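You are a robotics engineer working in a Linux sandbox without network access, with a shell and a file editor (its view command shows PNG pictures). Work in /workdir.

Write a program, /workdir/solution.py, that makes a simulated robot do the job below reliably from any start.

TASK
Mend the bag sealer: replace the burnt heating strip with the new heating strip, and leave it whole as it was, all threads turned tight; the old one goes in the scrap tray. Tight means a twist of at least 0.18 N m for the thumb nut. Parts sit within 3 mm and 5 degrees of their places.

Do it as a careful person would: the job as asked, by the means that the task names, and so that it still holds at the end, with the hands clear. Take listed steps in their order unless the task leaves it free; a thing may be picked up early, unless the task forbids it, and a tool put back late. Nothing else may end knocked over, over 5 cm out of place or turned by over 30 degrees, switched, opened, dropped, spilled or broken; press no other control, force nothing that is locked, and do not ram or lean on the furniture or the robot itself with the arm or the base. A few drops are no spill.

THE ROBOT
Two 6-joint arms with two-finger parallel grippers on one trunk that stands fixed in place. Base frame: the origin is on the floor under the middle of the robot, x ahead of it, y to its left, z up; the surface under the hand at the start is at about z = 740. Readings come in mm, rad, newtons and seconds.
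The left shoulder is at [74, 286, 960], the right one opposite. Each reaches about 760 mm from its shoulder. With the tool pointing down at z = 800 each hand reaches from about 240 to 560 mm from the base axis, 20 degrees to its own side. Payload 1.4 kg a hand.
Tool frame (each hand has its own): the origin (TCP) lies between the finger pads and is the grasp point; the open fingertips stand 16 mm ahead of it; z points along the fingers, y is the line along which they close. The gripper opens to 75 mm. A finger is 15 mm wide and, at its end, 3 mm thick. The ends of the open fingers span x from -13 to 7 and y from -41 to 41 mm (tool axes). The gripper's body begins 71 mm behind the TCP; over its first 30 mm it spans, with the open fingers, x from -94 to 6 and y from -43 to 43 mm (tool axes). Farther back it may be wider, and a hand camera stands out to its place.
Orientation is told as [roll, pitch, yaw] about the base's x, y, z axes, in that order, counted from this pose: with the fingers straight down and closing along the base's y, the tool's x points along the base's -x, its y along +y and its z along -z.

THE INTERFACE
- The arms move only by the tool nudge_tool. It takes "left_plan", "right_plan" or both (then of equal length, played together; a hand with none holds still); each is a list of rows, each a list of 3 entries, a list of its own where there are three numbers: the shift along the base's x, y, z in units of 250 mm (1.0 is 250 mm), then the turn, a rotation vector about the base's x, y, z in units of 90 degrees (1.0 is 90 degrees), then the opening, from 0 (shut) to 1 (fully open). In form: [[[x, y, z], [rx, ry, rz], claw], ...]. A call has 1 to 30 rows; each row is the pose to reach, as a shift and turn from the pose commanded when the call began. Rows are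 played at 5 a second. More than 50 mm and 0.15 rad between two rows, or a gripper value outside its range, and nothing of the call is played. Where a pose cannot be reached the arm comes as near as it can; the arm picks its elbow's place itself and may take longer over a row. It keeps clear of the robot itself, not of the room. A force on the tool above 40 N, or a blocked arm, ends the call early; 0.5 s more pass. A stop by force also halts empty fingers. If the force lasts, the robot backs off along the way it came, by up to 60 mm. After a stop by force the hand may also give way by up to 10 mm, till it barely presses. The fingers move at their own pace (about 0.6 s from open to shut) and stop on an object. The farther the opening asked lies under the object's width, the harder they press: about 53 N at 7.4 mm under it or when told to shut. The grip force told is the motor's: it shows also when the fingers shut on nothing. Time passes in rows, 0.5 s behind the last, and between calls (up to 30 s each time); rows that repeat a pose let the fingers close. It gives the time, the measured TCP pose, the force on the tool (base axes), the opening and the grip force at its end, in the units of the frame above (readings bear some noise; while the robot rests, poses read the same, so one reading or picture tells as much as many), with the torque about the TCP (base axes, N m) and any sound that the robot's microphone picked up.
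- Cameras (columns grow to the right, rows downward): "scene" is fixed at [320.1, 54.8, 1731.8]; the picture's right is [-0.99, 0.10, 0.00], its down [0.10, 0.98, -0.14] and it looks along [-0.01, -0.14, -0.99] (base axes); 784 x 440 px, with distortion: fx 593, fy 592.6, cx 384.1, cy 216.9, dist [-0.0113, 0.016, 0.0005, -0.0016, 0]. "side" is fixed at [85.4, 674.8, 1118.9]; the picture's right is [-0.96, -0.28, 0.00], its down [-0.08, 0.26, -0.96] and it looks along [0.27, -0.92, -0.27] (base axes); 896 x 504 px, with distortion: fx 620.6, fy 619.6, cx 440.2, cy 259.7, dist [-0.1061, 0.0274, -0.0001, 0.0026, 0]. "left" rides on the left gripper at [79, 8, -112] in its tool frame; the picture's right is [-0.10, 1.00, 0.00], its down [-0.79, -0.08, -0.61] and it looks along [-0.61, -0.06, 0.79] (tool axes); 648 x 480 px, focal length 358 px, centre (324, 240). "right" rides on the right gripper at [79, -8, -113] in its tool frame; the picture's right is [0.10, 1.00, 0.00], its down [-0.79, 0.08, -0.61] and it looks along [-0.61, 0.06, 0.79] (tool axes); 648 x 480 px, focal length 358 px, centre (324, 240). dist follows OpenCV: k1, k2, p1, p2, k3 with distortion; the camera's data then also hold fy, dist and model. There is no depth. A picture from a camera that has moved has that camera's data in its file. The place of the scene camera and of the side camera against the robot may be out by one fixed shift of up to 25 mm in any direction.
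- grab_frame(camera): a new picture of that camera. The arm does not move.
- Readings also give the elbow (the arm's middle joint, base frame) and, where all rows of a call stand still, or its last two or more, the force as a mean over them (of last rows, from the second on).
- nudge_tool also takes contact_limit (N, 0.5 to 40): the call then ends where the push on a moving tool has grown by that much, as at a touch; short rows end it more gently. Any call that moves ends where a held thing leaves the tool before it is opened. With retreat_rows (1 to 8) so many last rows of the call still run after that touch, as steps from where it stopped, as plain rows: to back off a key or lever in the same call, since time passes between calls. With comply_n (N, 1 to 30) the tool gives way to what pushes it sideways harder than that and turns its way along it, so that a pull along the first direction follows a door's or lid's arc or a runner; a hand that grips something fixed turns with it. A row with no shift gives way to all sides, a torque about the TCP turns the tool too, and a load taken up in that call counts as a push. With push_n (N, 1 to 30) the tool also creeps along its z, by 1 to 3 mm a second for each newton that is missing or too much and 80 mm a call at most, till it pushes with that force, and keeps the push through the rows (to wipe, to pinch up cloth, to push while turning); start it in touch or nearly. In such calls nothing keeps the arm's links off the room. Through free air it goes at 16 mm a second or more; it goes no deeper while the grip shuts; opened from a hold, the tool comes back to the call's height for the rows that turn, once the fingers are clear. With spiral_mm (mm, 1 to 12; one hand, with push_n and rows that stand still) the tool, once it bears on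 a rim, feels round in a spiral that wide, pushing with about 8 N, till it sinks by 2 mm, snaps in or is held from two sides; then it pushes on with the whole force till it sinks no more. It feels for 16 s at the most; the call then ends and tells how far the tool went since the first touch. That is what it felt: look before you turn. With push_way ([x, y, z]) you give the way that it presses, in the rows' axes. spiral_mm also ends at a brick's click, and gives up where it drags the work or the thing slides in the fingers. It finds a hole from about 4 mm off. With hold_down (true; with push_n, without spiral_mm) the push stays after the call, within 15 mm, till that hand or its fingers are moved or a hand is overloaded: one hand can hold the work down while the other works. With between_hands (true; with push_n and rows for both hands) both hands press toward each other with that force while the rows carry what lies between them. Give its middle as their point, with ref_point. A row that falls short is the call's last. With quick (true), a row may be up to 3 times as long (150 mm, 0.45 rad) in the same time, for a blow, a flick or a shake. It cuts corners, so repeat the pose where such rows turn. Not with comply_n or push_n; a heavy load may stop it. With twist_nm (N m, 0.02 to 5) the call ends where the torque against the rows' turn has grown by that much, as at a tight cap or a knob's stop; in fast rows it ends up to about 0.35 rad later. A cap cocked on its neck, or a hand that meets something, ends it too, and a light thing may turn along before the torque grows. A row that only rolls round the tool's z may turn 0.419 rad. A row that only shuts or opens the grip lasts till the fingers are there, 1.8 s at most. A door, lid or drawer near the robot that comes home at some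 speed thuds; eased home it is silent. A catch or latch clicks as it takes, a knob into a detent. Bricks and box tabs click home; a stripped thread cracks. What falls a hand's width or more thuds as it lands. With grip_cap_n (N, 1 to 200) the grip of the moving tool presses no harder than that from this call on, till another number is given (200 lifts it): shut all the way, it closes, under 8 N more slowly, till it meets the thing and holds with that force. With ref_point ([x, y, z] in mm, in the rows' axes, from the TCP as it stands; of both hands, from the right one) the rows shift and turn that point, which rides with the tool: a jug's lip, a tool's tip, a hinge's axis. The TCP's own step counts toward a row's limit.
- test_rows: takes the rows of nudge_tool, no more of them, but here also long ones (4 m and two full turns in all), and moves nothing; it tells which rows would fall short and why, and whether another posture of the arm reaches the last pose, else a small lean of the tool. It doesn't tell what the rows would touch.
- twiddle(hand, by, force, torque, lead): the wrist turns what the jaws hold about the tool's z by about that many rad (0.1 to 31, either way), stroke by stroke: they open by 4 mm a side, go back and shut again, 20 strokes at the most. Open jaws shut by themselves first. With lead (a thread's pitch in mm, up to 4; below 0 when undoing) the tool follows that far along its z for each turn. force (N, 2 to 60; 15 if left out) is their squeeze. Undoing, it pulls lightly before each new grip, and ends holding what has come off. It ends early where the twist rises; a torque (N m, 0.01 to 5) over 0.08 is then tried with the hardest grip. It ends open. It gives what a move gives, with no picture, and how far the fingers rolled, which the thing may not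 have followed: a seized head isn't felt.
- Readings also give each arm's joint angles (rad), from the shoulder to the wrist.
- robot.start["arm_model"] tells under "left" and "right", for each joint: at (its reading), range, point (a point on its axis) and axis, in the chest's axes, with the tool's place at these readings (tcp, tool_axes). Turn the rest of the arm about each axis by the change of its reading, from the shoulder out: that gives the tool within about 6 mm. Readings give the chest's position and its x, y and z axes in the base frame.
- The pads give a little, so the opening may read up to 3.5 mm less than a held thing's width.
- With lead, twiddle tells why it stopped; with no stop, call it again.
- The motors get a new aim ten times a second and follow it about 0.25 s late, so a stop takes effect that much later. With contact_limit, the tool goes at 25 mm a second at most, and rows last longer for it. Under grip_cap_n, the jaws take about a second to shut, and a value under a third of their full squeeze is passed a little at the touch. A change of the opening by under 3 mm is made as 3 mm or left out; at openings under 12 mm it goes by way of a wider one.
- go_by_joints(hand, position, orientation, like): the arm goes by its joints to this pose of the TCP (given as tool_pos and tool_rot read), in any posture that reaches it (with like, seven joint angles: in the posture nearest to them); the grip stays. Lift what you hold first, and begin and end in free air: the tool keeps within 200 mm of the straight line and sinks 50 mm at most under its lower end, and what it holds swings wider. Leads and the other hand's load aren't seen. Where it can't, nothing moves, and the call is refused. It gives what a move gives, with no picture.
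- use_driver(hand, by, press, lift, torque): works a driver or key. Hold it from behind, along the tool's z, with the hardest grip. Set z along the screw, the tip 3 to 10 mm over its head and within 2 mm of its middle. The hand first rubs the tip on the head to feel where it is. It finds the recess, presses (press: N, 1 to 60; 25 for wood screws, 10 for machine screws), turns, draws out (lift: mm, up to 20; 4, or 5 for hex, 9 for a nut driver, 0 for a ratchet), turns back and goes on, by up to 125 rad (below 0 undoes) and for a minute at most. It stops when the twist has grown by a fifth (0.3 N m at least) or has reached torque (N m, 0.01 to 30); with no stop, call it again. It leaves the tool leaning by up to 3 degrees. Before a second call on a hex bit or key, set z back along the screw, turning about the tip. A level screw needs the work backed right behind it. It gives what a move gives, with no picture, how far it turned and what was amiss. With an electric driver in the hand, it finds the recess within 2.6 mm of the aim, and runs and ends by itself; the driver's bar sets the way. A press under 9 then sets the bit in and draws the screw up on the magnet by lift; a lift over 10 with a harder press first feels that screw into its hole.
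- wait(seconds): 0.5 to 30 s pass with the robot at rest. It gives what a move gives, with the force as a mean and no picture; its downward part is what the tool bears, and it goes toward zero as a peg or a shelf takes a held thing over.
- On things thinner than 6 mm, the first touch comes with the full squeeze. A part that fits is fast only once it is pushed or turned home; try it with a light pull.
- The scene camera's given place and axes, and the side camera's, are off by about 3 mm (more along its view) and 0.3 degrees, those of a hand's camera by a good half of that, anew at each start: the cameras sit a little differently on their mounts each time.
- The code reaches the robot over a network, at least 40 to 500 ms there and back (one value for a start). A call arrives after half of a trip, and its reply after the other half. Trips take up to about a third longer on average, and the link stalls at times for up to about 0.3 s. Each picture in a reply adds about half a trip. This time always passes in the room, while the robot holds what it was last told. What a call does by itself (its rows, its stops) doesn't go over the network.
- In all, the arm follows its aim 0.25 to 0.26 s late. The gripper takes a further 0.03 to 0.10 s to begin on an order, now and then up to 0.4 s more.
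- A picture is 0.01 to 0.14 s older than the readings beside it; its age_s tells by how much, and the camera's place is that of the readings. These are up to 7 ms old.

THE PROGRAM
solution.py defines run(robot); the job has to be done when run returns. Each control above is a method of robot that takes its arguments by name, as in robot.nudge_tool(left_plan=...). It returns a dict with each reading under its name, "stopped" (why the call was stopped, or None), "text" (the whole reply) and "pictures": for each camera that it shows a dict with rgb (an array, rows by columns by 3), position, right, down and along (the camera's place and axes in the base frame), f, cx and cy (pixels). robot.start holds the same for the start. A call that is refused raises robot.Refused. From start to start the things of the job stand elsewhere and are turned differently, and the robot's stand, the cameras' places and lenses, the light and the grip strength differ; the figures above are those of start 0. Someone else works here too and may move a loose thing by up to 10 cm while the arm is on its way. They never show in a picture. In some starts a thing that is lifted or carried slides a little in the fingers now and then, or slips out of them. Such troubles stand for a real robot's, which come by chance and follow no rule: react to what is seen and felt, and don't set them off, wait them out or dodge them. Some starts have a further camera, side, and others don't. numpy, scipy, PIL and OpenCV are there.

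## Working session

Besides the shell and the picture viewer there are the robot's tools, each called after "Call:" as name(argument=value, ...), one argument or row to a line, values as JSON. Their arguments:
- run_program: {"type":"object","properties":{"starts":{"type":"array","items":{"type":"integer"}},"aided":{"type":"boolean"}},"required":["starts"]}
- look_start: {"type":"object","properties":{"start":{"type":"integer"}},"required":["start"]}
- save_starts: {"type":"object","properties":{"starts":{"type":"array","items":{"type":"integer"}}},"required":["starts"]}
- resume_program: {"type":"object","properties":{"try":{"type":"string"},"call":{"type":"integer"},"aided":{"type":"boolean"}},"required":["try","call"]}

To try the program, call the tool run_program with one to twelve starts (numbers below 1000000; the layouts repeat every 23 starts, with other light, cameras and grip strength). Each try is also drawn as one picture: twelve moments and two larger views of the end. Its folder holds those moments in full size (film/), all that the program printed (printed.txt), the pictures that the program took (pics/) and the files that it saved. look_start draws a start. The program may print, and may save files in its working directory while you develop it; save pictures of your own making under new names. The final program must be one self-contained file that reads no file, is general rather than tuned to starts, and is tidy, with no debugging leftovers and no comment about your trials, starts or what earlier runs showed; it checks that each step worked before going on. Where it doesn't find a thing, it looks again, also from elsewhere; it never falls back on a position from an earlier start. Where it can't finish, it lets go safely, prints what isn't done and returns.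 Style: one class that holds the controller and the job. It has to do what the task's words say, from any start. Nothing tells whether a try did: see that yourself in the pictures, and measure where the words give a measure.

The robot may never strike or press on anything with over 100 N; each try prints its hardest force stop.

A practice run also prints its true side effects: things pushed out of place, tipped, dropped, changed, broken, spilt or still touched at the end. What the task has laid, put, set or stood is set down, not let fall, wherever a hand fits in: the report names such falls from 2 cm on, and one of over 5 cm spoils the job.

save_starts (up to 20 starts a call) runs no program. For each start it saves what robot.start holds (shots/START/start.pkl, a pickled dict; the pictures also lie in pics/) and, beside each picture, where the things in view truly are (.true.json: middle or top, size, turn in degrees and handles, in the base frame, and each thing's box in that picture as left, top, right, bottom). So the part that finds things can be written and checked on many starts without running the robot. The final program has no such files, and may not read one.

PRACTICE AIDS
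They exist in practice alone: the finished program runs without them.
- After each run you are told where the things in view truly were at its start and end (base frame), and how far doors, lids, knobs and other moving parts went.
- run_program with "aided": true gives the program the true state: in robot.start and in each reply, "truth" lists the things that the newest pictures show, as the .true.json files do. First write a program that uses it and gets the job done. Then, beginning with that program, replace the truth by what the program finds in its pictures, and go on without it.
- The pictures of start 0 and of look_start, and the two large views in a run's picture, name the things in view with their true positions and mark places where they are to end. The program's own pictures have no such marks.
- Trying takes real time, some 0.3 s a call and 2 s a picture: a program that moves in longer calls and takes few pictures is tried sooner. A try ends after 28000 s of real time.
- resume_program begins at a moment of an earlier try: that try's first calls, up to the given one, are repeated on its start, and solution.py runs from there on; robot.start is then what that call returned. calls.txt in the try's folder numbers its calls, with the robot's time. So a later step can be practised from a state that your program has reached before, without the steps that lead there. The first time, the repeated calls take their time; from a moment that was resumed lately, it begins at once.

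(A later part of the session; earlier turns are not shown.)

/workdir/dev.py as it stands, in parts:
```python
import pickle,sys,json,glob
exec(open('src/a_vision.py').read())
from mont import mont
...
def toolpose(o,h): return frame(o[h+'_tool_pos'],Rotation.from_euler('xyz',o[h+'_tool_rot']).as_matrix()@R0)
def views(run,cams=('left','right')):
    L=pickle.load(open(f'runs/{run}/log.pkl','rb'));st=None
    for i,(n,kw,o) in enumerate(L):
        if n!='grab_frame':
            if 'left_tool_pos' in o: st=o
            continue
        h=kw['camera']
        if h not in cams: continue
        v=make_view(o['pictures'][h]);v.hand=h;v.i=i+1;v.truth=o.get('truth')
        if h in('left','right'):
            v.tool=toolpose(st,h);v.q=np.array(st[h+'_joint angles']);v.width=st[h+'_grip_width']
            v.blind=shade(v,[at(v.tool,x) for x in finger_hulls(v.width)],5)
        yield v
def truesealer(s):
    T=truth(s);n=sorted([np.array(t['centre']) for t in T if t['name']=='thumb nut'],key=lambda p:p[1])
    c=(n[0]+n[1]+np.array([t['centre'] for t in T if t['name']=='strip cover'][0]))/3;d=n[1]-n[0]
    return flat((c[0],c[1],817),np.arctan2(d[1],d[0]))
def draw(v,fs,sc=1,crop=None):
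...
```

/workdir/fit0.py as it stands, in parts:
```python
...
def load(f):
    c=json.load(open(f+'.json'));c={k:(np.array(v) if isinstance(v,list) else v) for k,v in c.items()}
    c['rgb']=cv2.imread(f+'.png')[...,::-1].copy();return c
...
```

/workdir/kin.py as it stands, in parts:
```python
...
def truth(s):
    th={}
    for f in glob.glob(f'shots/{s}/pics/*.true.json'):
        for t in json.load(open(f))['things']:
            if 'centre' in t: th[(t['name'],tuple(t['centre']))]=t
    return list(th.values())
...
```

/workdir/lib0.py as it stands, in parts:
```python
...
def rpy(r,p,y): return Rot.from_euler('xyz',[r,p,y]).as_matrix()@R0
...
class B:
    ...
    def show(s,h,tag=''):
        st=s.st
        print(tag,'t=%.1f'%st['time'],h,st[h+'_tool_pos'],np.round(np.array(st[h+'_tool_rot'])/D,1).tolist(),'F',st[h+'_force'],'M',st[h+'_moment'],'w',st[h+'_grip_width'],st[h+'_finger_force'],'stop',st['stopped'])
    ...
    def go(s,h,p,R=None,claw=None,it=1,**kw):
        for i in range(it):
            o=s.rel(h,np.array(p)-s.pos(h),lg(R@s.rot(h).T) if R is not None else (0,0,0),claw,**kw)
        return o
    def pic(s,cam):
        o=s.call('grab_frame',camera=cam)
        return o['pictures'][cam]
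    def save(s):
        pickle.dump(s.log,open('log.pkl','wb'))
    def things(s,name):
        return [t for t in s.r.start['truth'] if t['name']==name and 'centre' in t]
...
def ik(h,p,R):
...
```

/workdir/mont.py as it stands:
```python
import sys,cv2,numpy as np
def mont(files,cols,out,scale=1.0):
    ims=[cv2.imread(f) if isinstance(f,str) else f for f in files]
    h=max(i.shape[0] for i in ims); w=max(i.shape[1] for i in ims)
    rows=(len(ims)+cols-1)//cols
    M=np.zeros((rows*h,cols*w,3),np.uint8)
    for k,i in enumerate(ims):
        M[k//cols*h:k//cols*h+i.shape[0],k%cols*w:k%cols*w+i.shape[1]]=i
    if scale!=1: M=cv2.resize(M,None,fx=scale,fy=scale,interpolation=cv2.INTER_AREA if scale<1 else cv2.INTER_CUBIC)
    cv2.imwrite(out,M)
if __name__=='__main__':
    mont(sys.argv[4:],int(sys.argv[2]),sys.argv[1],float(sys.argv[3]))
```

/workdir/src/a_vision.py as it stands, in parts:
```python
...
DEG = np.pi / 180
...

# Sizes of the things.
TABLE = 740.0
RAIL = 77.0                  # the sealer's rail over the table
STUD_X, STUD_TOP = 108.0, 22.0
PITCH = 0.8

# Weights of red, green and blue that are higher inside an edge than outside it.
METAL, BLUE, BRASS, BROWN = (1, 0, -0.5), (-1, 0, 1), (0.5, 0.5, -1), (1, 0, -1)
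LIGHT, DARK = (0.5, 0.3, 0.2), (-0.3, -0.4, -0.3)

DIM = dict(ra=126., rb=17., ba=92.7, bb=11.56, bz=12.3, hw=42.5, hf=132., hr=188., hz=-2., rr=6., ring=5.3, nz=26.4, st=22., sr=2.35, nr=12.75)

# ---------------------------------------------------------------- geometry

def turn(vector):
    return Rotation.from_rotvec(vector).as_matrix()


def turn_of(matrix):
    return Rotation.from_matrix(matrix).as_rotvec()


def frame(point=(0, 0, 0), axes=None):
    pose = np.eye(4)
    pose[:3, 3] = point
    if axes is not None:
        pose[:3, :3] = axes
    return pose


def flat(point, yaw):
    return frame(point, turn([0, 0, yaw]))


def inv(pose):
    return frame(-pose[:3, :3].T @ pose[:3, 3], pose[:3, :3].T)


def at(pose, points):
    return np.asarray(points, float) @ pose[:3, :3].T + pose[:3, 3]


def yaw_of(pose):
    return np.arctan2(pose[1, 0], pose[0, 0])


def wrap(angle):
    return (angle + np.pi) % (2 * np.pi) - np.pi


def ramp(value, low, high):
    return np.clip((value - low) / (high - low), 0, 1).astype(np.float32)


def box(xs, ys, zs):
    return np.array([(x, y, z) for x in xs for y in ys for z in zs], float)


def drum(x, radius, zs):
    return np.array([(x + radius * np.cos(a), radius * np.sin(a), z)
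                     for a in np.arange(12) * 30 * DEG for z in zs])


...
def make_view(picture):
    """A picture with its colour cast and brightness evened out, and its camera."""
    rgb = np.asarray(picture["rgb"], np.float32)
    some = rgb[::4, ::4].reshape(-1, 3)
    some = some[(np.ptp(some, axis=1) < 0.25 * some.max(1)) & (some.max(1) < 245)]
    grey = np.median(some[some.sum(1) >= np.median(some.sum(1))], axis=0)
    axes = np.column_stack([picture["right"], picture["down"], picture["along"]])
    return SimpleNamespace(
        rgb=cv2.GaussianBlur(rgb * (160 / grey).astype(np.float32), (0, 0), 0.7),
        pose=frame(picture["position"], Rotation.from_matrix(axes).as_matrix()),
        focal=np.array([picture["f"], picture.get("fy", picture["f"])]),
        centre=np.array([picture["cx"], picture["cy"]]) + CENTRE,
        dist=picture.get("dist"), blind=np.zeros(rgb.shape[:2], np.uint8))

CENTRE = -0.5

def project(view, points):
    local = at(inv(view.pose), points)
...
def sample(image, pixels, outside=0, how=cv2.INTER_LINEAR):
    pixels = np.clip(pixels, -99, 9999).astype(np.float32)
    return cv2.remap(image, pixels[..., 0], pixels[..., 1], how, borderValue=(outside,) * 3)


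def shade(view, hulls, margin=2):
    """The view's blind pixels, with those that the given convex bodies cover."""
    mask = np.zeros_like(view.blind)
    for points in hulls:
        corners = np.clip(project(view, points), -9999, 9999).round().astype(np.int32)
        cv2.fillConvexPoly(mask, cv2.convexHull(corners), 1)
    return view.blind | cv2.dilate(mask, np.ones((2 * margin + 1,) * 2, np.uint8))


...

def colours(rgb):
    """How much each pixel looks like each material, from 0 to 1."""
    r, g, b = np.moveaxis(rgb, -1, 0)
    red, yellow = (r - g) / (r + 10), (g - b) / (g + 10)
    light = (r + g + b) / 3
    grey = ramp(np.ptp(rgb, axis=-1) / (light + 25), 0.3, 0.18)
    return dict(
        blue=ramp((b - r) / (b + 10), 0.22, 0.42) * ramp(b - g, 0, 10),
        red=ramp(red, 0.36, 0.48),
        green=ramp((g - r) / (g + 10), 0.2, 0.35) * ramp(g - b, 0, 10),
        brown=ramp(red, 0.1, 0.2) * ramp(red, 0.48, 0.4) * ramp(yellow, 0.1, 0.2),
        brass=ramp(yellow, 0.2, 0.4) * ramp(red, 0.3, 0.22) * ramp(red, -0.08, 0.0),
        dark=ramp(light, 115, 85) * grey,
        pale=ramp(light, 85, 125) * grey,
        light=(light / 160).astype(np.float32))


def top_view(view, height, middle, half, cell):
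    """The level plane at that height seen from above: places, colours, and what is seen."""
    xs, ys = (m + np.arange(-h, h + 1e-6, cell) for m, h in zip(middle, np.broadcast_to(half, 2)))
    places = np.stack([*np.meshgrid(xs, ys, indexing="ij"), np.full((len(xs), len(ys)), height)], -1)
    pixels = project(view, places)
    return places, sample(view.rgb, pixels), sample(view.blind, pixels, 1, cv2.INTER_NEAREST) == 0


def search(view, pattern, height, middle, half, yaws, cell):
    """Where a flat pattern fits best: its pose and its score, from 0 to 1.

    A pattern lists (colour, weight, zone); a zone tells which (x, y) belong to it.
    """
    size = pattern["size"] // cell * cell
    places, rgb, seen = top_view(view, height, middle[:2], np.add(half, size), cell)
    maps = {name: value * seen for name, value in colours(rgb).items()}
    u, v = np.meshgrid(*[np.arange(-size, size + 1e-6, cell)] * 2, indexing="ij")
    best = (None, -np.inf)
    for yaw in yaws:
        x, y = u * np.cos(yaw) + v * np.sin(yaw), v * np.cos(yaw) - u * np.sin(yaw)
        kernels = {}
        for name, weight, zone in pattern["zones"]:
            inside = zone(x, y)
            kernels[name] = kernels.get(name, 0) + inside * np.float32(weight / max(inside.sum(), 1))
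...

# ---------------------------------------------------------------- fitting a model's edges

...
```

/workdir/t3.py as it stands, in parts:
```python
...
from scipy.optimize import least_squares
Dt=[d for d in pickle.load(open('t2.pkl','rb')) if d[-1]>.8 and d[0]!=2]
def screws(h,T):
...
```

View /workdir/v/a.png

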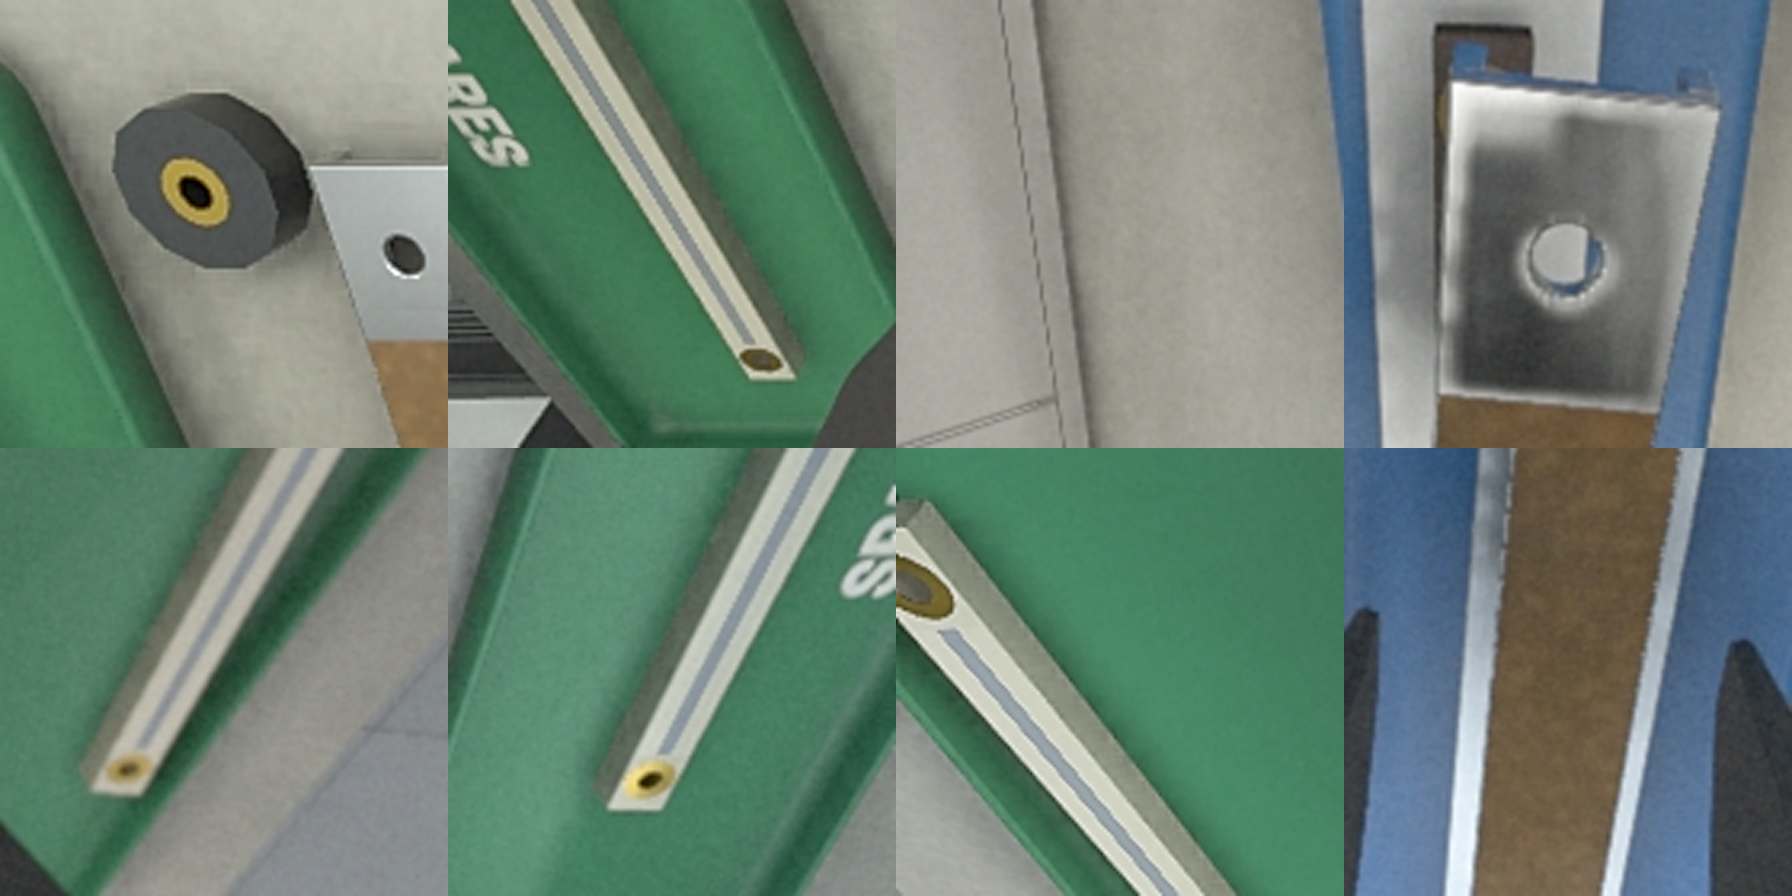

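```bash
cd /workdir && cp src/a_vision.py a_vision_old.py && python - <<'EOF'
s=open('src/a_vision.py').read()
head=s[:s.index('# ---------------------------------------------------------------- fitting')]
head=head.replace('''CENTRE = -0.5

''','\n').replace(" + CENTRE"," - 0.5")
head=head[:head.index('# Sizes of the things.')]+'''# Sizes of the things.
TABLE = 740.0
RAIL = 77.0                  # the sealer's rail over the table
STUD_X, STUD_TOP = 108.0, 22.0
PITCH = 0.8

# Weights of red, green and blue that are higher inside an edge than outside it.
METAL, BLUE, BRASS, BROWN = (1, 0, -0.5), (-1, 0, 1), (0.5, 0.5, -1), (1, 0, -1)
CREAM, RIBBON, EYELET, DARK = (1, 0.3, -1), (-1, -0.3, 1), (0, 0, -1), (-0.3, -0.4, -0.3)
DIM = dict(rx=100., ry=2., rz=0.1, er=6., sa=118., sb=7., nr=12.6, ring=5.3, bore=2.6,
           f1=-3., f2=-1.0, f3=3.2, f4=0.22, f5=16.)


'''+head[head.index('# ---------------------------------------------------------------- geometry'):]
open('src/a_vision.py','w').write(head+'''# ---------------------------------------------------------------- models of edges
#
# An edge sample is (point, tangent, colour, radius of a rounded edge). Seen from the camera, the
# inside lies on the left of the tangent. A model takes the camera's place in the thing's frame
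# and lists (edge samples, convex bodies that may hide them).

def line(start, end, colour, step=3.0, radius=0.0):
    start, end = np.array(start, float), np.array(end, float)
    length = np.linalg.norm(end - start)
    count = max(2, int(length / step))
    return np.array([[*start + (end - start) * (i + 0.5) / count, *(end - start) / length, *colour, radius]
                     for i in range(count)])


def outline(a, b, z, colour):
    return np.vstack([line((1 - a, -b, z), (a - 1, -b, z), colour), line((a, 0.7 - b, z), (a, b - 0.7, z), colour, 1.3),
                      line((a - 1, b, z), (1 - a, b, z), colour), line((-a, b - 0.7, z), (-a, 0.7 - b, z), colour, 1.3)])


def ring(x, z, radius, colour, count=24):
    return np.array([[x + radius * np.cos(a), radius * np.sin(a), z, -np.sin(a), np.cos(a), 0, *colour, 0]
                     for a in np.arange(count) * 2 * np.pi / count])


def silhouette(edges, eye, depth):
    """The edges of a top face, with those whose wall the camera sees moved to the wall's foot."""
    edges = edges.copy()
    edges[np.cross(edges[:, 3:6], eye - edges[:, :3])[:, 2] < 0, 2] -= depth
    return edges


def nut_model(eye):
    d = SimpleNamespace(**DIM)
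    return [(np.vstack([ring(0, 0.4, d.ring, BRASS), ring(0, 0.4, d.bore, DARK, 12),
                        silhouette(ring(0, 0, d.nr, DARK, 36), eye, 14)]), [])]


def new_strip_model(eye):
    d = SimpleNamespace(**DIM)
    return [(np.vstack([outline(d.sa, d.sb, 0, CREAM), outline(d.rx, d.ry, d.rz, RIBBON),
                        *[ring(x, 0.1, d.er, EYELET) for x in (-STUD_X, STUD_X)]]), [])]


def old_strip_model(eye):
    return [(np.vstack([silhouette(outline(118, 7, 0, DARK), eye, 9),
                        *[ring(x, 0.1, 6, BRASS) for x in (-STUD_X, STUD_X)]]), [])]


def cover_model(eye):
    return [(outline(92.7, 11.56, 0.3, BROWN), [])]


def sealer_model(bar, nuts):
    """bar: the part that lies uppermost on the rail, if any; nuts: the top of each end's nut, or None."""
    def model(eye):
        hiding = [drum(end * STUD_X, 13.5, (top - 14, top)) if top else drum(end * STUD_X, 3, (0, STUD_TOP))
                  for end, top in nuts.items()]
        groups = [(outline(92.7, 11.56, 12.3, BROWN), hiding)] if bar == "cover" else []
        foot = {None: 0, "cover": 12}.get(bar, 9)
        for end, top in nuts.items():
            low, high = (end * STUD_X, 0, foot + 1.5), (end * STUD_X, 0, STUD_TOP - 1)
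            groups.append((ring(end * STUD_X, top + 0.4, 5.3, BRASS) if top else
                           np.vstack([line(low, high, BRASS, 1.2, 2.35), line(high, low, BRASS, 1.2, 2.35)]), []))
        if bar:
            hiding = hiding + [box((-123, 123), (-12.5, 12.5) if bar == "cover" else (-7.5, 7.5), (1, foot))]
        rims = [line((-150 if side < 0 else 120, 36.5 * side, -8), (120 if side < 0 else -150, 36.5 * side, -8), BLUE, 5, 6)
                for side in (-1, 1) if eye[1] * side < 42]
        if eye[0] < 130:
            rims.append(line((126, -32, -8), (126, 32, -8), BLUE, 4, 6))
        return groups + [(outline(126, 17, 0, METAL), hiding),
                         (np.vstack(rims), hiding + [box((-195, -150), (-30, 30), (0, 50))])]
    return model


def finger_model(width):
    def model(eye):
        d = SimpleNamespace(**DIM)
        edges = []
        for side in (1, -1):
            y = width / 2
            path = [((d.f1 - 1 + 0 * d.f2, y, 15), (d.f1 + 16 * d.f2, y, -1)), ((7, y + d.f3 + 16 * d.f4, -1), (7, y + d.f3, 15)),
                    ((7, y + 2.4, d.f5), (7, y + 0.6, d.f5))]
            edges += [line(*np.multiply(ends, (1, side, 1))[::side], DARK, 1.2 if ends[0][2] != ends[1][2] else 0.4) for ends in path]
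        return [(np.vstack(edges), [])]
    return model


# ---------------------------------------------------------------- fitting a model to a picture

def lay_out(view, model, pose):
    """A model's edge samples in the picture: pixels, outward normals and which ones can be seen."""
    groups = model(at(inv(pose), view.pose[:3, 3]))
    edges = np.vstack([group for group, _ in groups])
    points = at(pose, edges[:, :3])
    pixels = project(view, points)
    along = project(view, points + 0.5 * edges[:, 3:6] @ pose[:3, :3].T) - pixels
    normal = along[:, ::-1] * (-1, 1) / (np.linalg.norm(along, axis=1, keepdims=True) + 1e-9)
    bulge = normal * edges[:, 9:] * view.focal[0] / np.maximum(at(inv(view.pose), points)[:, 2:], 1.0)
    pixels, first, free = pixels + bulge, 0, []
    for group, hulls in groups:
        mask = shade(view, [at(pose, hull) for hull in hulls])
        free.append(~covered(mask, pixels[None, first:first + len(group)], False)[0])
        first += len(group)
    return SimpleNamespace(points=edges[:, :3], colours=edges[:, 6:9], pixels=pixels, normal=normal, bulge=bulge,
                           free=np.concatenate(free), ends=abs(edges[:, 3]) < 0.9)


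def balance(found, shown, ends):
    """The share of the visible edges that were found, the long ones and the ends counting alike."""
    return sum((found * shown * kind).sum(-1) / ((shown * kind).sum(-1) + 3) for kind in (ends, ~ends)) / 2


def hunt(view, model, guess, span, swing, about):
    """The best few places of a model on a grid of shifts and turns in its own plane."""
    edges = lay_out(view, model, guess)
    step = max(1.2, np.linalg.norm(at(guess, about) - view.pose[:3, 3]) / view.focal[0] * 3, span / 20)
    shifts = np.arange(-(span // step), span // step + 1) * step
    grid = np.array([(x, y, 0) for x in shifts for y in shifts])
    soft = cv2.GaussianBlur(view.rgb, (0, 0), 1.3)
    slopes = [cv2.Sobel(soft, cv2.CV_32F, *order, scale=1 / 8) for order in ((1, 0), (0, 1))]
    tried = []
    for yaw in np.arange(-swing, swing + 0.1, 1.0) * DEG:
        pose = guess @ frame(about, turn([0, 0, yaw])) @ frame(-about)
        pixels = project(view, at(pose, edges.points + grid[:, None])) + edges.bulge
        fall = -sum((sample(slope, pixels) * edges.colours).sum(-1) * edges.normal[:, k] for k, slope in enumerate(slopes))
        scores = balance(ramp(fall, 1, 6), edges.free & ~covered(view.blind, pixels), edges.ends)
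        tried += [(scores[i], pose @ frame(grid[i])) for i in np.argsort(-scores)[:12]]
    best = []
    for _, pose in sorted(tried, key=lambda entry: -entry[0]):
        if len(best) < 3 and all(np.linalg.norm(at(pose, about) - at(other, about)) > 3 for other in best):
            best.append(pose)
    return best


def find_edges(view, edges, reach):
    """How far along its normal each sample's edge lies in the picture, and how sharp it is."""
    steps = np.arange(-reach - 1.5, reach + 1.6, 0.5)
    across = edges.pixels[:, None] + edges.normal[:, None] * steps[:, None]
    along = edges.normal[:, None, ::-1] * (1, -1)
    profile = sum(sample(view.rgb, across + k * along, how=cv2.INTER_CUBIC) for k in (-1, 0, 1)) / 3
    value = (profile * edges.colours[:, None]).sum(-1)
    fall, steps = value[:, :-2] - value[:, 2:], steps[1:-1]
    peak = 1 + np.argmax((fall * np.exp(-0.3 * (steps / reach) ** 2))[:, 1:-1], axis=1)
    before, top, after = (fall[np.arange(len(peak)), peak + k] for k in (-1, 0, 1))
    offset = steps[peak] + 0.25 * np.clip((before - after) / np.minimum(before - 2 * top + after, -1e-6), -2, 2)
    return offset, np.where(top >= np.maximum(before, after) - 0.3, top, 0)


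def fit(view, model, guess, spread, about, start, reaches=(6, 4, 3, 2, 2)):
    """Move a model from start till its edges lie on the picture's, held to guess as spread says."""
    def moved(change):
        return guess @ frame(about + change[:3], turn(change[3:])) @ frame(-about)

    def across(change):
        return (project(view, at(moved(change), edges.points)) * edges.normal).sum(1)

    spread = np.array(spread) * (1, 1, 1, DEG, DEG, DEG)
    change = twist(frame(-about) @ inv(guess) @ start @ frame(about))
    for reach in reaches:
        edges = lay_out(view, model, moved(change))
        offset, sharp = find_edges(view, edges, reach)
        shown = edges.free & ~covered(view.blind, edges.pixels[None])[0]
        now = across(change)
        slopes = np.column_stack([(across(change + 1e-4 * e) - now) / 1e-4 for e in np.eye(6)])
        for softness in (0.6, 0.3, 0.2, 0.2):
            miss = across(change) - now - offset
            weight = shown * ramp(sharp, 3, 10) / (1 + (miss / (softness * reach)) ** 2) ** 2 / (0.3 * reach) ** 2
            stiffness = slopes.T @ (slopes * weight[:, None]) + np.diag(spread ** -2)
            change = change - np.linalg.solve(stiffness, slopes.T @ (weight * miss) + change / spread ** 2)
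    good = shown & (sharp > 4) & (abs(miss) < 0.9)
    return SimpleNamespace(pose=moved(change), share=balance(good, shown, edges.ends), doubt=np.linalg.inv(stiffness),
                           pixels=edges.pixels, good=good, shown=shown, miss=miss, sharp=sharp, change=change)


def locate(view, model, guess, spread, about=(0, 0, 0), span=0, swing=0):
    """Find a model near a guess.

    spread: how far the guess may be off along and about its own axes (mm and degrees, turning
    about the given point); span and swing: how far to search for it in its plane.
    """
    about = np.array(about, float)
    starts = [guess] + (hunt(view, model, guess, span, swing, about) if span else [])
    return max((fit(view, model, guess, spread, about, start) for start in starts), key=lambda found: found.share)
''')
s=open('src/a_vision.py').read()
s=s.replace('''def shade(view, hulls, margin=2):
    """The view's blind pixels, with those that the given convex bodies cover."""''','''def covered(mask, pixels, outside=True):
    return sample(mask, pixels, int(outside), cv2.INTER_NEAREST) > 0


def shade(view, hulls, margin=2):
    """The pixels that the given convex bodies cover."""''').replace("return view.blind | cv2.dilate","return cv2.dilate")
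s=s.replace('''def yaw_of(pose):''','''def twist(pose):
    return np.r_[pose[:3, 3], turn_of(pose[:3, :3])]


def yaw_of(pose):''')
s=s.replace("blind=np.zeros(rgb.shape[:2], np.uint8))","blind=np.pad(np.zeros(np.subtract(rgb.shape[:2], 12), np.uint8), 6, constant_values=1))")
s=s.replace("sample(view.blind, pixels, 1, cv2.INTER_NEAREST) == 0","~covered(view.blind, pixels)")
open('src/a_vision.py','w').write(s)
d=open('dev.py').read().replace("v.blind=shade(","v.blind|=shade(");open('dev.py','w').write(d)
EOF
cat > t1.py <<'EOF'
exec(open('dev.py').read())
import time
ims=[];out=[]
for s in (4,8,9,13,16,17):
    S=truesealer(s);sh=[]
    for v in views(f'008_start{s}'):
        if s==8 and v.i>42: continue
        t=time.time()
        ab=at(inv(S),v.tool[:3,3])*[1,0,0]
        f=locate(v,sealer_model('cover',{1:26,-1:26}),S,(15,15,8,4,4,4),ab,20,6)
        out.append((s,v.i,v.hand,v.q,v.tool,v.pose,f.pose,f.share));sh.append(f.share)
        if f.share<.65: ims.append(draw(v,[f],1)[:400])
    print(s,np.round(sh,2),round(time.time()-t,2))
pickle.dump(out,open('t2.pkl','wb'))
if ims: mont(ims[:6],3,'v/a.png',.8)
EOF
python t1.py; sed -i 's/d\[-1\]>.8/d[-1]>.7/' t3.py; python t3.py | grep -v '^[0-9]* \(left\|right\)'
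```

```text
4 [0.93 0.94 0.91 0.91 0.91 0.94 0.94 0.96 0.94 0.91 0.95 0.94 0.96 0.94
 0.93 0.95 0.94 0.95 0.96] 1.0
8 [0.94 0.94 0.94 0.94 0.85 0.96 0.93 0.95 0.94 0.9  0.9  0.44 0.23 0.96
 0.38 0.4  0.95] 1.06
9 [0.92 0.94 0.84 0.95 0.89 0.92 0.94 0.94 0.96 0.88 0.84 0.94 0.93 0.96
 0.87 0.91 0.96] 0.95
13 [0.94 0.94 0.94 0.94 0.95 0.96 0.95 0.95 0.93 0.93 0.9  0.95 0.94 0.94
 0.91 0.92 0.88] 1.08
16 [0.94 0.94 0.93 0.93 0.91 0.94 0.94 0.95 0.95 0.93 0.91 0.92 0.92 0.94
 0.93 0.94 0.95 0.96] 0.95
17 [0.89 0.89 0.92 0.9  0.93 0.91 0.91 0.93 0.93 0.79 0.95 0.95 0.96 0.9
 0.89 0.95 0.95 0.96 0.96] 1.05
4 19 before [1.6 1.1 1.3 2.  0.5 1. ] [0.4 2.  0.4 0.7 0.8 1.5] after [0.61 0.75 0.57 0.16 0.19 0.14]
     off [ 0.8  0.7 -0.8  0.6  2.5 -0.4] mount [-0.  -0.5 -2.2] [ 0.18 -0.05 -0.04] g [ 0. -0.  0.]
     off [-0.8 -0.1  0.3 -0.4 -2.2 -3. ] mount [-0.5  0.9  0.5] [-0.    0.02  0.02] g [0. 0. 0.]
8 13 before [1.7 8.1 3.  1.3 2.4 3.4] [4.1 1.4 0.8 1.4 0.  3.3] after [0.54 0.65 1.49 0.29 0.22 0.19]
     off [ 0.7 -1.1  1.1 -1.5  0.4  5.1] mount [ 0.4 -2.2 -0.8] [0.11 0.1  0.09] g [-0. -0.  0.]
     off [ 2.8  3.9 -4.4  6.9 -0.6 -2.4] mount [ 1.   2.8 -0.7] [0.11 0.05 0.  ] g [0. 0. 0.]
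9 17 before [1.3 1.3 2.7 1.3 0.2 0.8] [0.6 0.3 0.1 0.1 0.8 0.5] after [0.37 0.56 0.69 0.14 0.19 0.14]
     off [ 0.4 -0.1  0.1 -0.5  1.  -0.1] mount [ 1.7 -0.4 -3.2] [-0.02 -0.02 -0.05] g [ 0. -0. -0.]
     off [-0.7  0.9 -0.9  0.4 -1.6  1. ] mount [ 0.1  0.4 -0.7] [0.08 0.05 0.05] g [0. 0. 0.]
13 17 before [1.3 1.8 0.6 0.6 0.5 2.2] [2.2 0.6 0.7 0.2 0.  1.2] after [0.28 0.56 0.54 0.2  0.15 0.17]
     off [-0.1  0.   0.2 -0.3  0.1  2.7] mount [ 1.1  1.  -1.5] [0.09 0.14 0.08] g [ 0.  0. -0.]
     off [-0.5 -1.   1.4 -1.  -0.8 -2.3] mount [ 0.7 -1.7 -1.8] [ 0.22 -0.03 -0.06] g [0. 0. 0.]
16 18 before [2.2 2.5 3.5 0.2 2.  0.9] [0.3 3.8 0.7 0.5 0.5 0.2] after [0.78 0.95 0.79 0.26 0.21 0.19]
     off [ 0.5 -2.1  2.7 -3.   0.3  0.6] mount [ 0.8 -0.9  0.5] [0.21 0.14 0.08] g [-0. -0.  0.]
     off [ 1.2  1.1 -0.5  1.2  0.6 -0.7] mount [0.5 2.5 0.7] [-0.05 -0.05 -0.06] g [0. 0. 0.]
17 19 before [3.  3.2 2.  0.8 0.8 2.7] [2.5 0.3 0.2 0.5 1.1 1.5] after [0.57 0.59 1.18 0.19 0.22 0.14]
     off [ 0.3 -1.   1.3 -2.2  0.7  4.4] mount [ 1.  -1.9 -1.1] [ 0.04 -0.01 -0.02] g [-0.  0. -0.]
     off [ 0.3  0.2 -0.1 -0.9 -0.4 -1.2] mount [-1.4  1.   2.2] [ 0.13 -0.14 -0.07] g [0. 0. 0.]
[0.56 0.7  0.92 0.21 0.2  0.16]
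4 19 before [1.6 1.1 1.3 2.  0.5 1. ] [0.4 2.  0.4 0.7 0.8 1.5] after [0.58 0.73 0.23 0.15 0.17 0.15]
     off [ 0.8  0.4 -2.9  0.9  2.6 -0.5] mount [ 0.  -1.7 -0.8] [0.17 0.02 0.01] g [0.03 0.37 0.3 ]
     off [-0.8 -0.8 -0.4 -0.2 -2.2 -3.2] mount [-0.4 -0.2  1.4] [-0.04  0.01  0.  ] g [0.07 0.11 0.48]
8 13 before [1.7 8.1 3.  1.3 2.4 3.4] [4.1 1.4 0.8 1.4 0.  3.3] after [0.93 0.54 0.78 0.24 0.29 0.2 ]
     off [ 0.2 -5.7  0.9 -1.8  0.4  5. ] mount [ 0.6 -3.5  0.7] [0.04 0.1  0.08] g [0.37 0.31 0.25]
     off [ 2.1  8.2 -1.4  7.4 -0.6 -2.6] mount [ 2.3  3.4 -0.7] [ 0.1   0.02 -0.03] g [-0.36 -0.92  0.26]
9 17 before [1.3 1.3 2.7 1.3 0.2 0.8] [0.6 0.3 0.1 0.1 0.8 0.5] after [0.43 0.43 0.23 0.14 0.19 0.14]
     off [ 0.4 -1.4 -0.3 -0.2  1.  -0.1] mount [ 1.6 -1.9 -1.5] [-0.03  0.03 -0.01] g [0.12 0.07 0.43]
     off [-0.7  1.7 -0.5  0.5 -1.6  0.9] mount [ 0.1 -0.1 -0.3] [0.02 0.06 0.06] g [-0.07 -0.12  0.51]
13 17 before [1.3 1.8 0.6 0.6 0.5 2.2] [2.2 0.6 0.7 0.2 0.  1.2] after [0.3  0.52 0.37 0.18 0.14 0.16]
     off [-0.1 -0.9 -0.3 -0.1  0.2  2.7] mount [ 1.1  0.  -0.4] [0.03 0.2  0.11] g [0.09 0.07 0.39]
     off [-0.5 -2.1  0.7 -1.  -0.8 -2.3] mount [ 0.8 -2.  -1.5] [ 0.2  -0.02 -0.05] g [0.11 0.14 0.12]
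16 18 before [2.2 2.5 3.5 0.2 2.  0.9] [0.3 3.8 0.7 0.5 0.5 0.2] after [0.73 0.95 0.62 0.26 0.21 0.19]
     off [ 0.4 -3.3  3.3 -2.9  0.4  0.6] mount [ 0.8 -1.5  1.1] [0.16 0.16 0.08] g [ 0.13 -0.14  0.38]
     off [ 1.2  2.3 -2.5  1.4  0.6 -0.6] mount [0.6 2.4 0.9] [-0.05 -0.06 -0.07] g [-0.11  0.34  0.09]
17 19 before [3.  3.2 2.  0.8 0.8 2.7] [2.5 0.3 0.2 0.5 1.1 1.5] after [0.7  0.59 0.28 0.14 0.25 0.15]
     off [ 0.5 -5.3  2.3 -2.5  0.8  4.5] mount [ 0.8 -4.3  1. ] [-0.   -0.04 -0.04] g [0.32 0.09 0.34]
     off [-0.1 -1.3  0.6 -1.  -0.5 -1.5] mount [-1.5  0.1  3.1] [ 0.1  -0.07 -0.03] g [0.09 0.03 0.18]
[0.64 0.66 0.45 0.19 0.21 0.17]
```

```bash
cd /workdir && cat > calib.py <<'EOF'
def calib(data,names,rounds=5,step=1.0):
    """data: [view, model, guess, spread, about, pose]"""
    for it in range(rounds):
        H=np.eye(len(names))/1**2;g=np.zeros(len(names));sh=[];ch=[]
        for d in data:
            v,m,G,sp,ab,P=d;ab=np.array(ab,float)
            f=fit(v,m,G,sp,ab,P);d[5]=f.pose;sh.append(f.share);ch.append(f.change)
            if f.share<.4: continue
            E=lay_out(v,m,f.pose)
            def px(pose):
                e=lay_out(v,m,pose)
                return (e.pixels*E.normal).sum(1) if len(e.pixels)==len(E.pixels) else None
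            b=px(f.pose)
            if len(b)!=len(f.miss): continue
            J=[(px(f.pose@frame(ab+e[:3],turn(e[3:]))@frame(-ab))-b)/1e-5 for e in np.eye(6)*1e-5]
            for k in names:
                DIM[k]+=1e-5;p=px(f.pose);DIM[k]-=1e-5
                if p is None: DIM[k]-=1e-5;p=2*b-px(f.pose);DIM[k]+=1e-5
                J.append((p-b)/1e-5)
            J=np.array(J).T;w=f.shown*ramp(f.sharp,3,10)/(1+(f.miss/1.0)**2)**2/.36
            S=(np.array(sp)*(1,1,1,DEG,DEG,DEG))**-2
            A=J.T@(J*w[:,None]);r=J.T@(w*f.miss);A[:6,:6]+=np.diag(S);r[:6]+=S*f.change
            K=A[6:,:6]@np.linalg.inv(A[:6,:6]);H+=A[6:,6:]-K@A[:6,6:];g+=r[6:]-K@r[:6]
        for k,x in zip(names,-np.linalg.solve(H,g)): DIM[k]+=x*step
        print(len(data),round(np.median(sh),2),round(min(sh),2),{k:round(float(DIM[k]),3) for k in names})
    ch=np.array(ch)/(1,1,1,DEG,DEG,DEG);print('sd',np.round(np.sqrt(np.diag(np.linalg.inv(H))),2),'change',ch.mean(0).round(2),ch.std(0).round(2))
    return ch,sh
EOF
cat > t6.py <<'EOF'
exec(open('dev.py').read());exec(open('calib.py').read())
data=[]
for s in range(23):
    d=pickle.load(open(f'shots/{s}/start.pkl','rb'))
    for h in('left','right'):
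        v=make_view(d['pictures'][h]);T=toolpose(d,h);m=finger_model(d[h+'_grip_width'])
        sp=(2,2,2,.01,.01,.01)
        f=locate(v,m,T,sp,span=4);data.append([v,m,T,sp,(0,0,0),f.pose])
ch,sh=calib(data,['f1','f2','f3','f4','f5'])
print(ch[::2].mean(0).round(2),ch[1::2].mean(0).round(2));print(np.round(sh,2))
ims=[]
for d in data[:8]:
    f=fit(*d[:4],np.zeros(3),d[5]);ims+=[draw(d[0],[f],4,(195,165,60,70)),draw(d[0],[f],4,(395,165,60,70))]
mont(ims,8,'v/a.png',.9)
EOF
python t6.py
```

```text
46 0.38 0.32 {'f1': -2.897, 'f2': -0.934, 'f3': 2.524, 'f4': 0.183, 'f5': 14.238}
46 0.45 0.37 {'f1': -2.957, 'f2': -0.953, 'f3': 2.285, 'f4': 0.183, 'f5': 13.878}
46 0.45 0.37 {'f1': -2.987, 'f2': -0.957, 'f3': 2.236, 'f4': 0.185, 'f5': 13.883}
46 0.44 0.37 {'f1': -2.996, 'f2': -0.957, 'f3': 2.228, 'f4': 0.185, 'f5': 13.886}
46 0.45 0.37 {'f1': -3.024, 'f2': -0.958, 'f3': 2.232, 'f4': 0.185, 'f5': 13.932}
sd [0.28 0.01 0.1  0.   0.33] change [-0.4  -0.21  0.04 -0.    0.    0.  ] [1.74 1.32 1.53 0.   0.   0.  ]
[-0.37  0.03  0.16 -0.    0.    0.  ] [-0.42 -0.45 -0.09 -0.    0.    0.  ]
[0.45 0.42 0.44 0.37 0.41 0.42 0.42 0.42 0.44 0.43 0.46 0.4  0.44 0.42
 0.45 0.42 0.45 0.47 0.45 0.47 0.47 0.43 0.46 0.48 0.37 0.44 0.4  0.44
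 0.44 0.44 0.44 0.45 0.46 0.47 0.46 0.48 0.46 0.48 0.46 0.48 0.46 0.43
 0.43 0.47 0.45 0.45]
```

View /workdir/v/a.png

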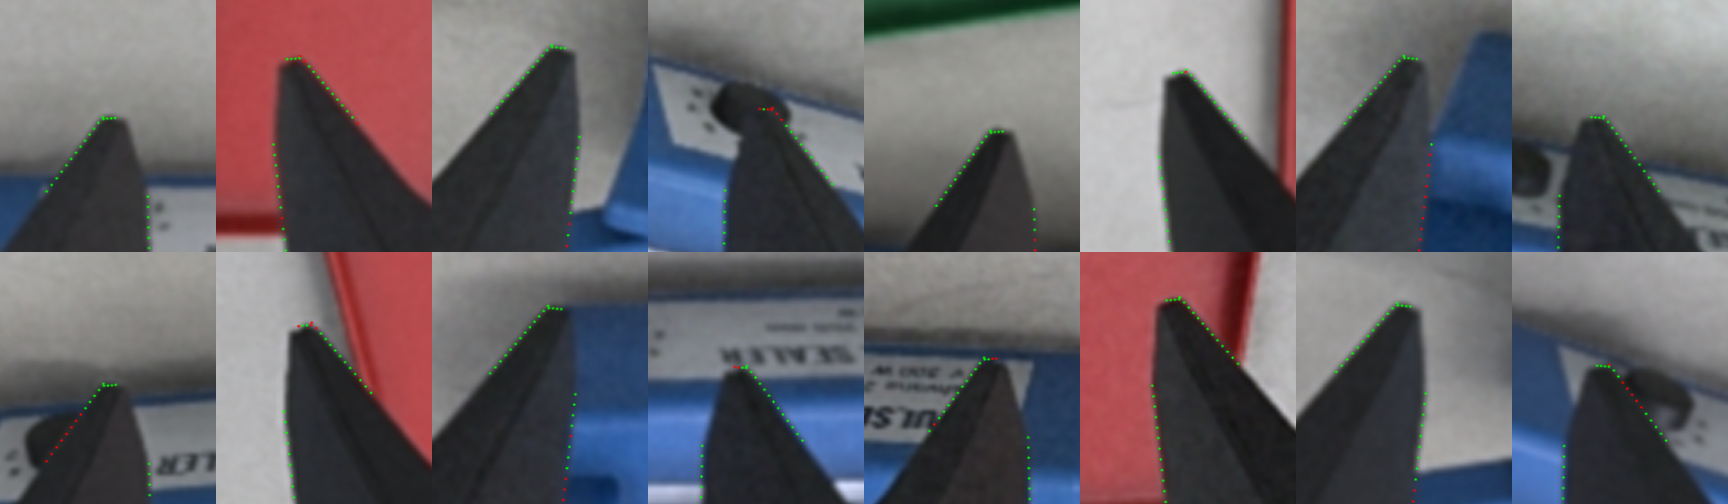

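```bash
cd /workdir && python - <<'EOF'
s=open('src/a_vision.py').read()
a=s.index('def finger_model');b=s.index('# ---------------------------------------------------------------- fitting a model to')
s=s[:a]+'''def finger_model(width):
    y = width / 2
    sides = [((-4, y, 15), (-18.4, y, -1), 1.2), ((7, y + 5.2, -1), (7, y + 2.6, 13), 1.2),
             ((7, y + 2.2, 13.9), (7, y + 0.4, 13.9), 0.4)]
    edges = [line(*np.multiply((start, end), (1, side, 1))[::side], DARK, step)
             for start, end, step in sides for side in (1, -1)]
    return lambda eye: [(np.vstack(edges), [])]


'''+s[b:]
s=s.replace(''',
           f1=-3., f2=-1.0, f3=3.2, f4=0.22, f5=16.)''',')')
a=s.index('def colours');b=s.index('# ---------------------------------------------------------------- models of edges')
s=s[:a]+'''def colours(rgb):
    """How much each pixel looks like each material, from 0 to 1."""
    r, g, b = np.moveaxis(rgb, -1, 0)
    red, yellow, light = (r - g) / (r + 10), (g - b) / (g + 10), (r + g + b) / 3
    grey = ramp(np.ptp(rgb, axis=-1) / (light + 25), 0.34, 0.22)
    return dict(
        blue=ramp((b - r) / (b + 10), 0.22, 0.42) * ramp(b - g, 0, 10),
        red=ramp(red, 0.36, 0.48),
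        green=ramp((g - r) / (g + 10), 0.2, 0.35) * ramp(g - b, 0, 10),
        brown=ramp(red, 0.08, 0.16) * ramp(red, 0.48, 0.4) * ramp(yellow, 0.08, 0.18),
        brass=ramp(yellow, 0.1, 0.3) * ramp(red, 0.3, 0.22) * ramp(red, -0.08, 0.0),
        cream=ramp(light, 135, 185) * ramp(yellow, -0.03, 0.03) * grey,
        dark=ramp(light, 125, 90) * grey,
        table=ramp(light, 80, 110) * grey)


def top_view(view, height, middle, half, cell):
    """The level plane at that height seen from above: places, colours, and what is seen."""
    xs, ys = (m + np.arange(-h, h + 1e-6, cell) for m, h in zip(middle, np.broadcast_to(half, 2)))
    places = np.stack([*np.meshgrid(xs, ys, indexing="ij"), np.full((len(xs), len(ys)), height)], -1)
    pixels = project(view, places)
    return places, colours(sample(view.rgb, pixels)), ~covered(view.blind, pixels)


def search(view, pattern, height, middle, half, yaws):
    """Where a flat pattern fits best: its pose and its score, from -1 to 1."""
    cell, size = pattern.cell, pattern.size // pattern.cell * pattern.cell
    places, maps, seen = top_view(view, height, middle[:2], np.add(half, size), cell)
    seen = seen.astype(np.float32)
    u, v = np.meshgrid(*[np.arange(-size, size + 1e-6, cell)] * 2, indexing="ij")
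    best = (None, -np.inf)
    for yaw in yaws:
        x, y = u * np.cos(yaw) + v * np.sin(yaw), v * np.cos(yaw) - u * np.sin(yaw)
        score = 0
        for name, weight, zone in pattern.zones:
            inside = zone(x, y).astype(np.float32)
            there, shown = (cv2.matchTemplate(image, inside / inside.sum(), cv2.TM_CCORR) for image in (maps[name] * seen, seen))
            score = score + weight * (there + 0.1 * (weight < 0)) / (shown + 0.1) * 1.1
        i, j = np.unravel_index(score.argmax(), score.shape)
        if score[i, j] > best[1]:
            best = flat(places[i + len(u) // 2, j + len(u) // 2], yaw), float(score[i, j])
    return best


def patch(a, b, x0=0):
    return lambda x, y: (abs(x - x0) <= a) & (abs(y) <= b)


def disc(radius):
    return lambda x, y: np.hypot(x, y) <= radius


def border(inner, outer):
    return lambda x, y: outer(x, y) & ~inner(x, y)


def slab(colour, a, b, rim, cell):
    """The pattern of a rectangle of one colour. A pattern's zones are (colour, weight, which x, y)."""
    return SimpleNamespace(cell=cell, size=np.hypot(a, b) + 2 * rim, zones=[
        (colour, 1, patch(a, b)), (colour, -0.7, border(patch(a, b + cell), patch(a, b + rim))),
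        (colour, -0.3, border(patch(a + cell, b), patch(a + 2 * rim, b)))])


PATTERNS = dict(
    sealer=SimpleNamespace(cell=4, size=190, zones=[
        ("blue", 0.7, border(patch(140, 17), patch(130, 32))), ("blue", 0.3, patch(28, 25, -157)),
        ("blue", -0.7, patch(126, 15)), ("blue", -0.3, patch(12, 40, 152))]),
    spares=slab("green", 160, 55, 16, 4), scrap=slab("red", 160, 55, 16, 4),
    new=slab("cream", 118, 6, 12, 2.5), old=slab("dark", 118, 6, 12, 2.5), cover=slab("brown", 92, 11, 12, 3),
    nut=SimpleNamespace(cell=1.5, size=30, zones=[
        ("dark", 0.7, border(disc(7), disc(12))), ("brass", 0.3, disc(5)), ("dark", -0.8, border(disc(19), disc(28)))]))


'''+s[b:]
open('src/a_vision.py','w').write(s)
EOF
cat > t7.py <<'EOF'
exec(open('dev.py').read())
import time
for s in range(23):
    d=pickle.load(open(f'shots/{s}/start.pkl','rb'));v=make_view(d['pictures']['scene']);T={t['name']:t for t in truth(s)}
    S=truesealer(s);t=time.time()
    G,sc=search(v,PATTERNS['sealer'],817,(450,-100),(200,280),np.arange(0,360,4)*DEG)
    f=locate(v,sealer_model('cover',{1:26,-1:26}),G,(10,10,15,.3,.3,3),(0,0,0),10,3)
    sh=S[:3,3]-f.pose[:3,3];v.pose[:3,3]+=sh
    o='%2d S %.2f %.2f %s %.1f |'%(s,sc,f.share,sh.round(),wrap(yaw_of(f.pose)-yaw_of(S))/DEG)
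    for n,tn,z in(('spares','spares tray',752),('scrap','scrap tray',752),('new','new heating strip',752)):
        G,sc=search(v,PATTERNS[n],z,(350,0),(230,400),np.arange(0,180,2)*DEG)
        o+=' %s %.2f %s %.0f'%(n,sc,(G[:2,3]-T[tn]['centre'][:2]).round(),wrap(2*(yaw_of(G)-T[tn]['yaw']*DEG))/2/DEG)
    print(o,'%.1fs'%(time.time()-t))
EOF
python t7.py
```

```text
 0 S 0.71 0.94 [-5.  7. -2.] 0.1 | spares 0.67 [ 0. -3.] -1 scrap 0.63 [2. 2.] 0 new 0.35 [ 0. -0.] 1 3.4s
 1 S 0.85 0.92 [ 5. 13. 13.] 0.1 | spares 0.56 [1. 2.] 0 scrap 0.85 [ 1. -2.] 0 new 0.58 [  4. -14.] -1 2.6s
 2 S 0.69 0.91 [ -7. -16.  -4.] -0.1 | spares 0.43 [  0. -53.] 0 scrap 0.82 [2. 0.] -1 new 0.08 [ 266. -318.] 6 3.1s
 3 S 0.71 0.95 [ 7. -2. 11.] -0.3 | spares 0.73 [-2. -2.] 0 scrap 0.42 [-145.    2.] -2 new 0.24 [148. 401.] 54 3.2s
 4 S 0.85 0.93 [13. -1.  6.] -0.3 | spares 0.60 [ 0. -3.] 0 scrap 0.85 [0. 0.] 0 new 0.02 [ -3. 480.] 54 3.2s
 5 S 0.81 0.92 [-24.  -3.  11.] 0.0 | spares 0.49 [-1.  1.] -1 scrap 0.65 [ 1. -1.] 1 new 0.17 [ 122. -161.] 37 3.1s
 6 S 0.75 0.87 [2. 8. 9.] -0.7 | spares 0.50 [-1. -2.] 0 scrap 0.71 [2. 1.] 0 new 0.35 [ 1. -2.] -1 3.2s
 7 S 0.41 0.36 [26. 66. 12.] -180.0 | spares 0.73 [19. 52.] 1 scrap 0.18 [16. 52.] -1 new 0.40 [22. 50.] 1 3.8s
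 8 S 0.84 0.71 [-12.  -1.  12.] -0.4 | spares 0.37 [-12. -81.] -1 scrap 0.84 [1. 0.] 0 new 0.32 [-86. 350.] -2 3.2s
 9 S 0.83 0.92 [ 7. -5. 12.] 0.2 | spares 0.16 [ 1. 49.] 0 scrap 0.73 [-2.  0.] 0 new 0.14 [  2. -64.] -0 3.2s
10 S 0.63 0.75 [-2. -8.  8.] -0.1 | spares 0.55 [-3. -7.] 1 scrap 0.67 [1. 2.] -3 new 0.37 [-4. 13.] -1 2.7s
11 S 0.86 0.91 [ -5. -10.   7.] 0.6 | spares 0.40 [-2. 34.] 0 scrap 0.73 [-1. -1.] 0 new 0.05 [-3. 52.] 0 3.3s
12 S 0.88 0.90 [ 1. 11.  6.] 0.2 | spares 0.46 [ 2. -1.] -1 scrap 0.85 [-3. -1.] 1 new 0.36 [ 0. 24.] 0 3.3s
13 S 0.72 0.91 [  7. -14.  11.] 0.4 | spares 0.48 [-1. -1.] -1 scrap 0.80 [-1. -1.] -1 new 0.41 [1. 2.] 1 3.3s
14 S 0.74 0.90 [ 7. -5.  8.] -0.1 | spares 0.36 [  0. -35.] 1 scrap 0.85 [-2.  1.] -1 new 0.37 [-125.  438.] -3 3.4s
15 S 0.51 0.84 [-11.   4.   3.] -179.7 | spares 0.26 [  0. -91.] -1 scrap 0.83 [-1. -1.] 1 new 0.05 [  0. -52.] -1 3.1s
16 S 0.56 0.94 [-1.  8.  5.] -0.1 | spares 0.70 [ 0. -1.] 1 scrap 0.37 [-66. -17.] -6 new 0.26 [  2. -12.] 1 2.9s
17 S 0.83 0.95 [ 3. 14.  9.] 0.1 | spares 0.73 [ 2. -2.] 0 scrap 0.52 [-1. -3.] 0 new 0.54 [0. 0.] 0 3.2s
18 S 0.64 0.92 [14.  6. 10.] 0.0 | spares 0.71 [ 1. -2.] 0 scrap 0.23 [-96.  -6.] -1 new 0.06 [138. 503.] 32 3.4s
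19 S 0.85 0.87 [ 4. 13.  7.] -0.2 | spares 0.33 [-10. -50.] -1 scrap 0.85 [-1. -2.] 0 new 0.49 [-56. 434.] 1 3.4s
20 S 0.85 0.82 [13. -9.  1.] -0.1 | spares 0.61 [-2. -1.] 0 scrap 0.67 [-1.  0.] 0 new 0.35 [-1. -1.] 0 3.4s
21 S 0.71 0.88 [-10.  -3.   7.] -0.1 | spares 0.66 [-1.  1.] 0 scrap 0.56 [1. 2.] -2 new 0.55 [ 0. -1.] 0 3.0s
22 S 0.82 0.91 [-5.  4.  5.] -0.0 | spares 0.69 [ 1. -1.] 0 scrap 0.55 [-22.  -4.] 1 new 0.24 [2. 3.] 0 3.4s
```

```bash
cd /workdir && cat > e7.py <<'EOF'
def run(robot):
    b=B(robot)
    b.go('left',[230,400,990],rpy(0,0,0.4)); b.go('right',[230,-340,990],rpy(0,0,0)); b.pic('scene')
    T=[t for t in b.log[-1][2]['truth'] if t['name']=='new heating strip' and 'centre' in t]
    if T:
        t=T[0];y=t['yaw']*D; u=np.array([np.cos(y),np.sin(y),0]); 
        if u[1]<0: u=-u
        y=np.arctan2(u[1],u[0]); p=np.array(t['centre'])-u*68; R=rpy(0,0,y)
        print(p,np.round(ik('right',p+[0,0,45],R),2))
        b.go('right',[max(p[0],260),p[1],900],R,claw=.8)
        b.go('right',p+[0,0,75],R); b.show('right'); b.pic('right')
        b.go('right',p+[0,0,42],R); b.show('right'); b.pic('right')
    b.save()
EOF
cat lib0.py e7.py > solution.py
```

```text
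(no output)
```

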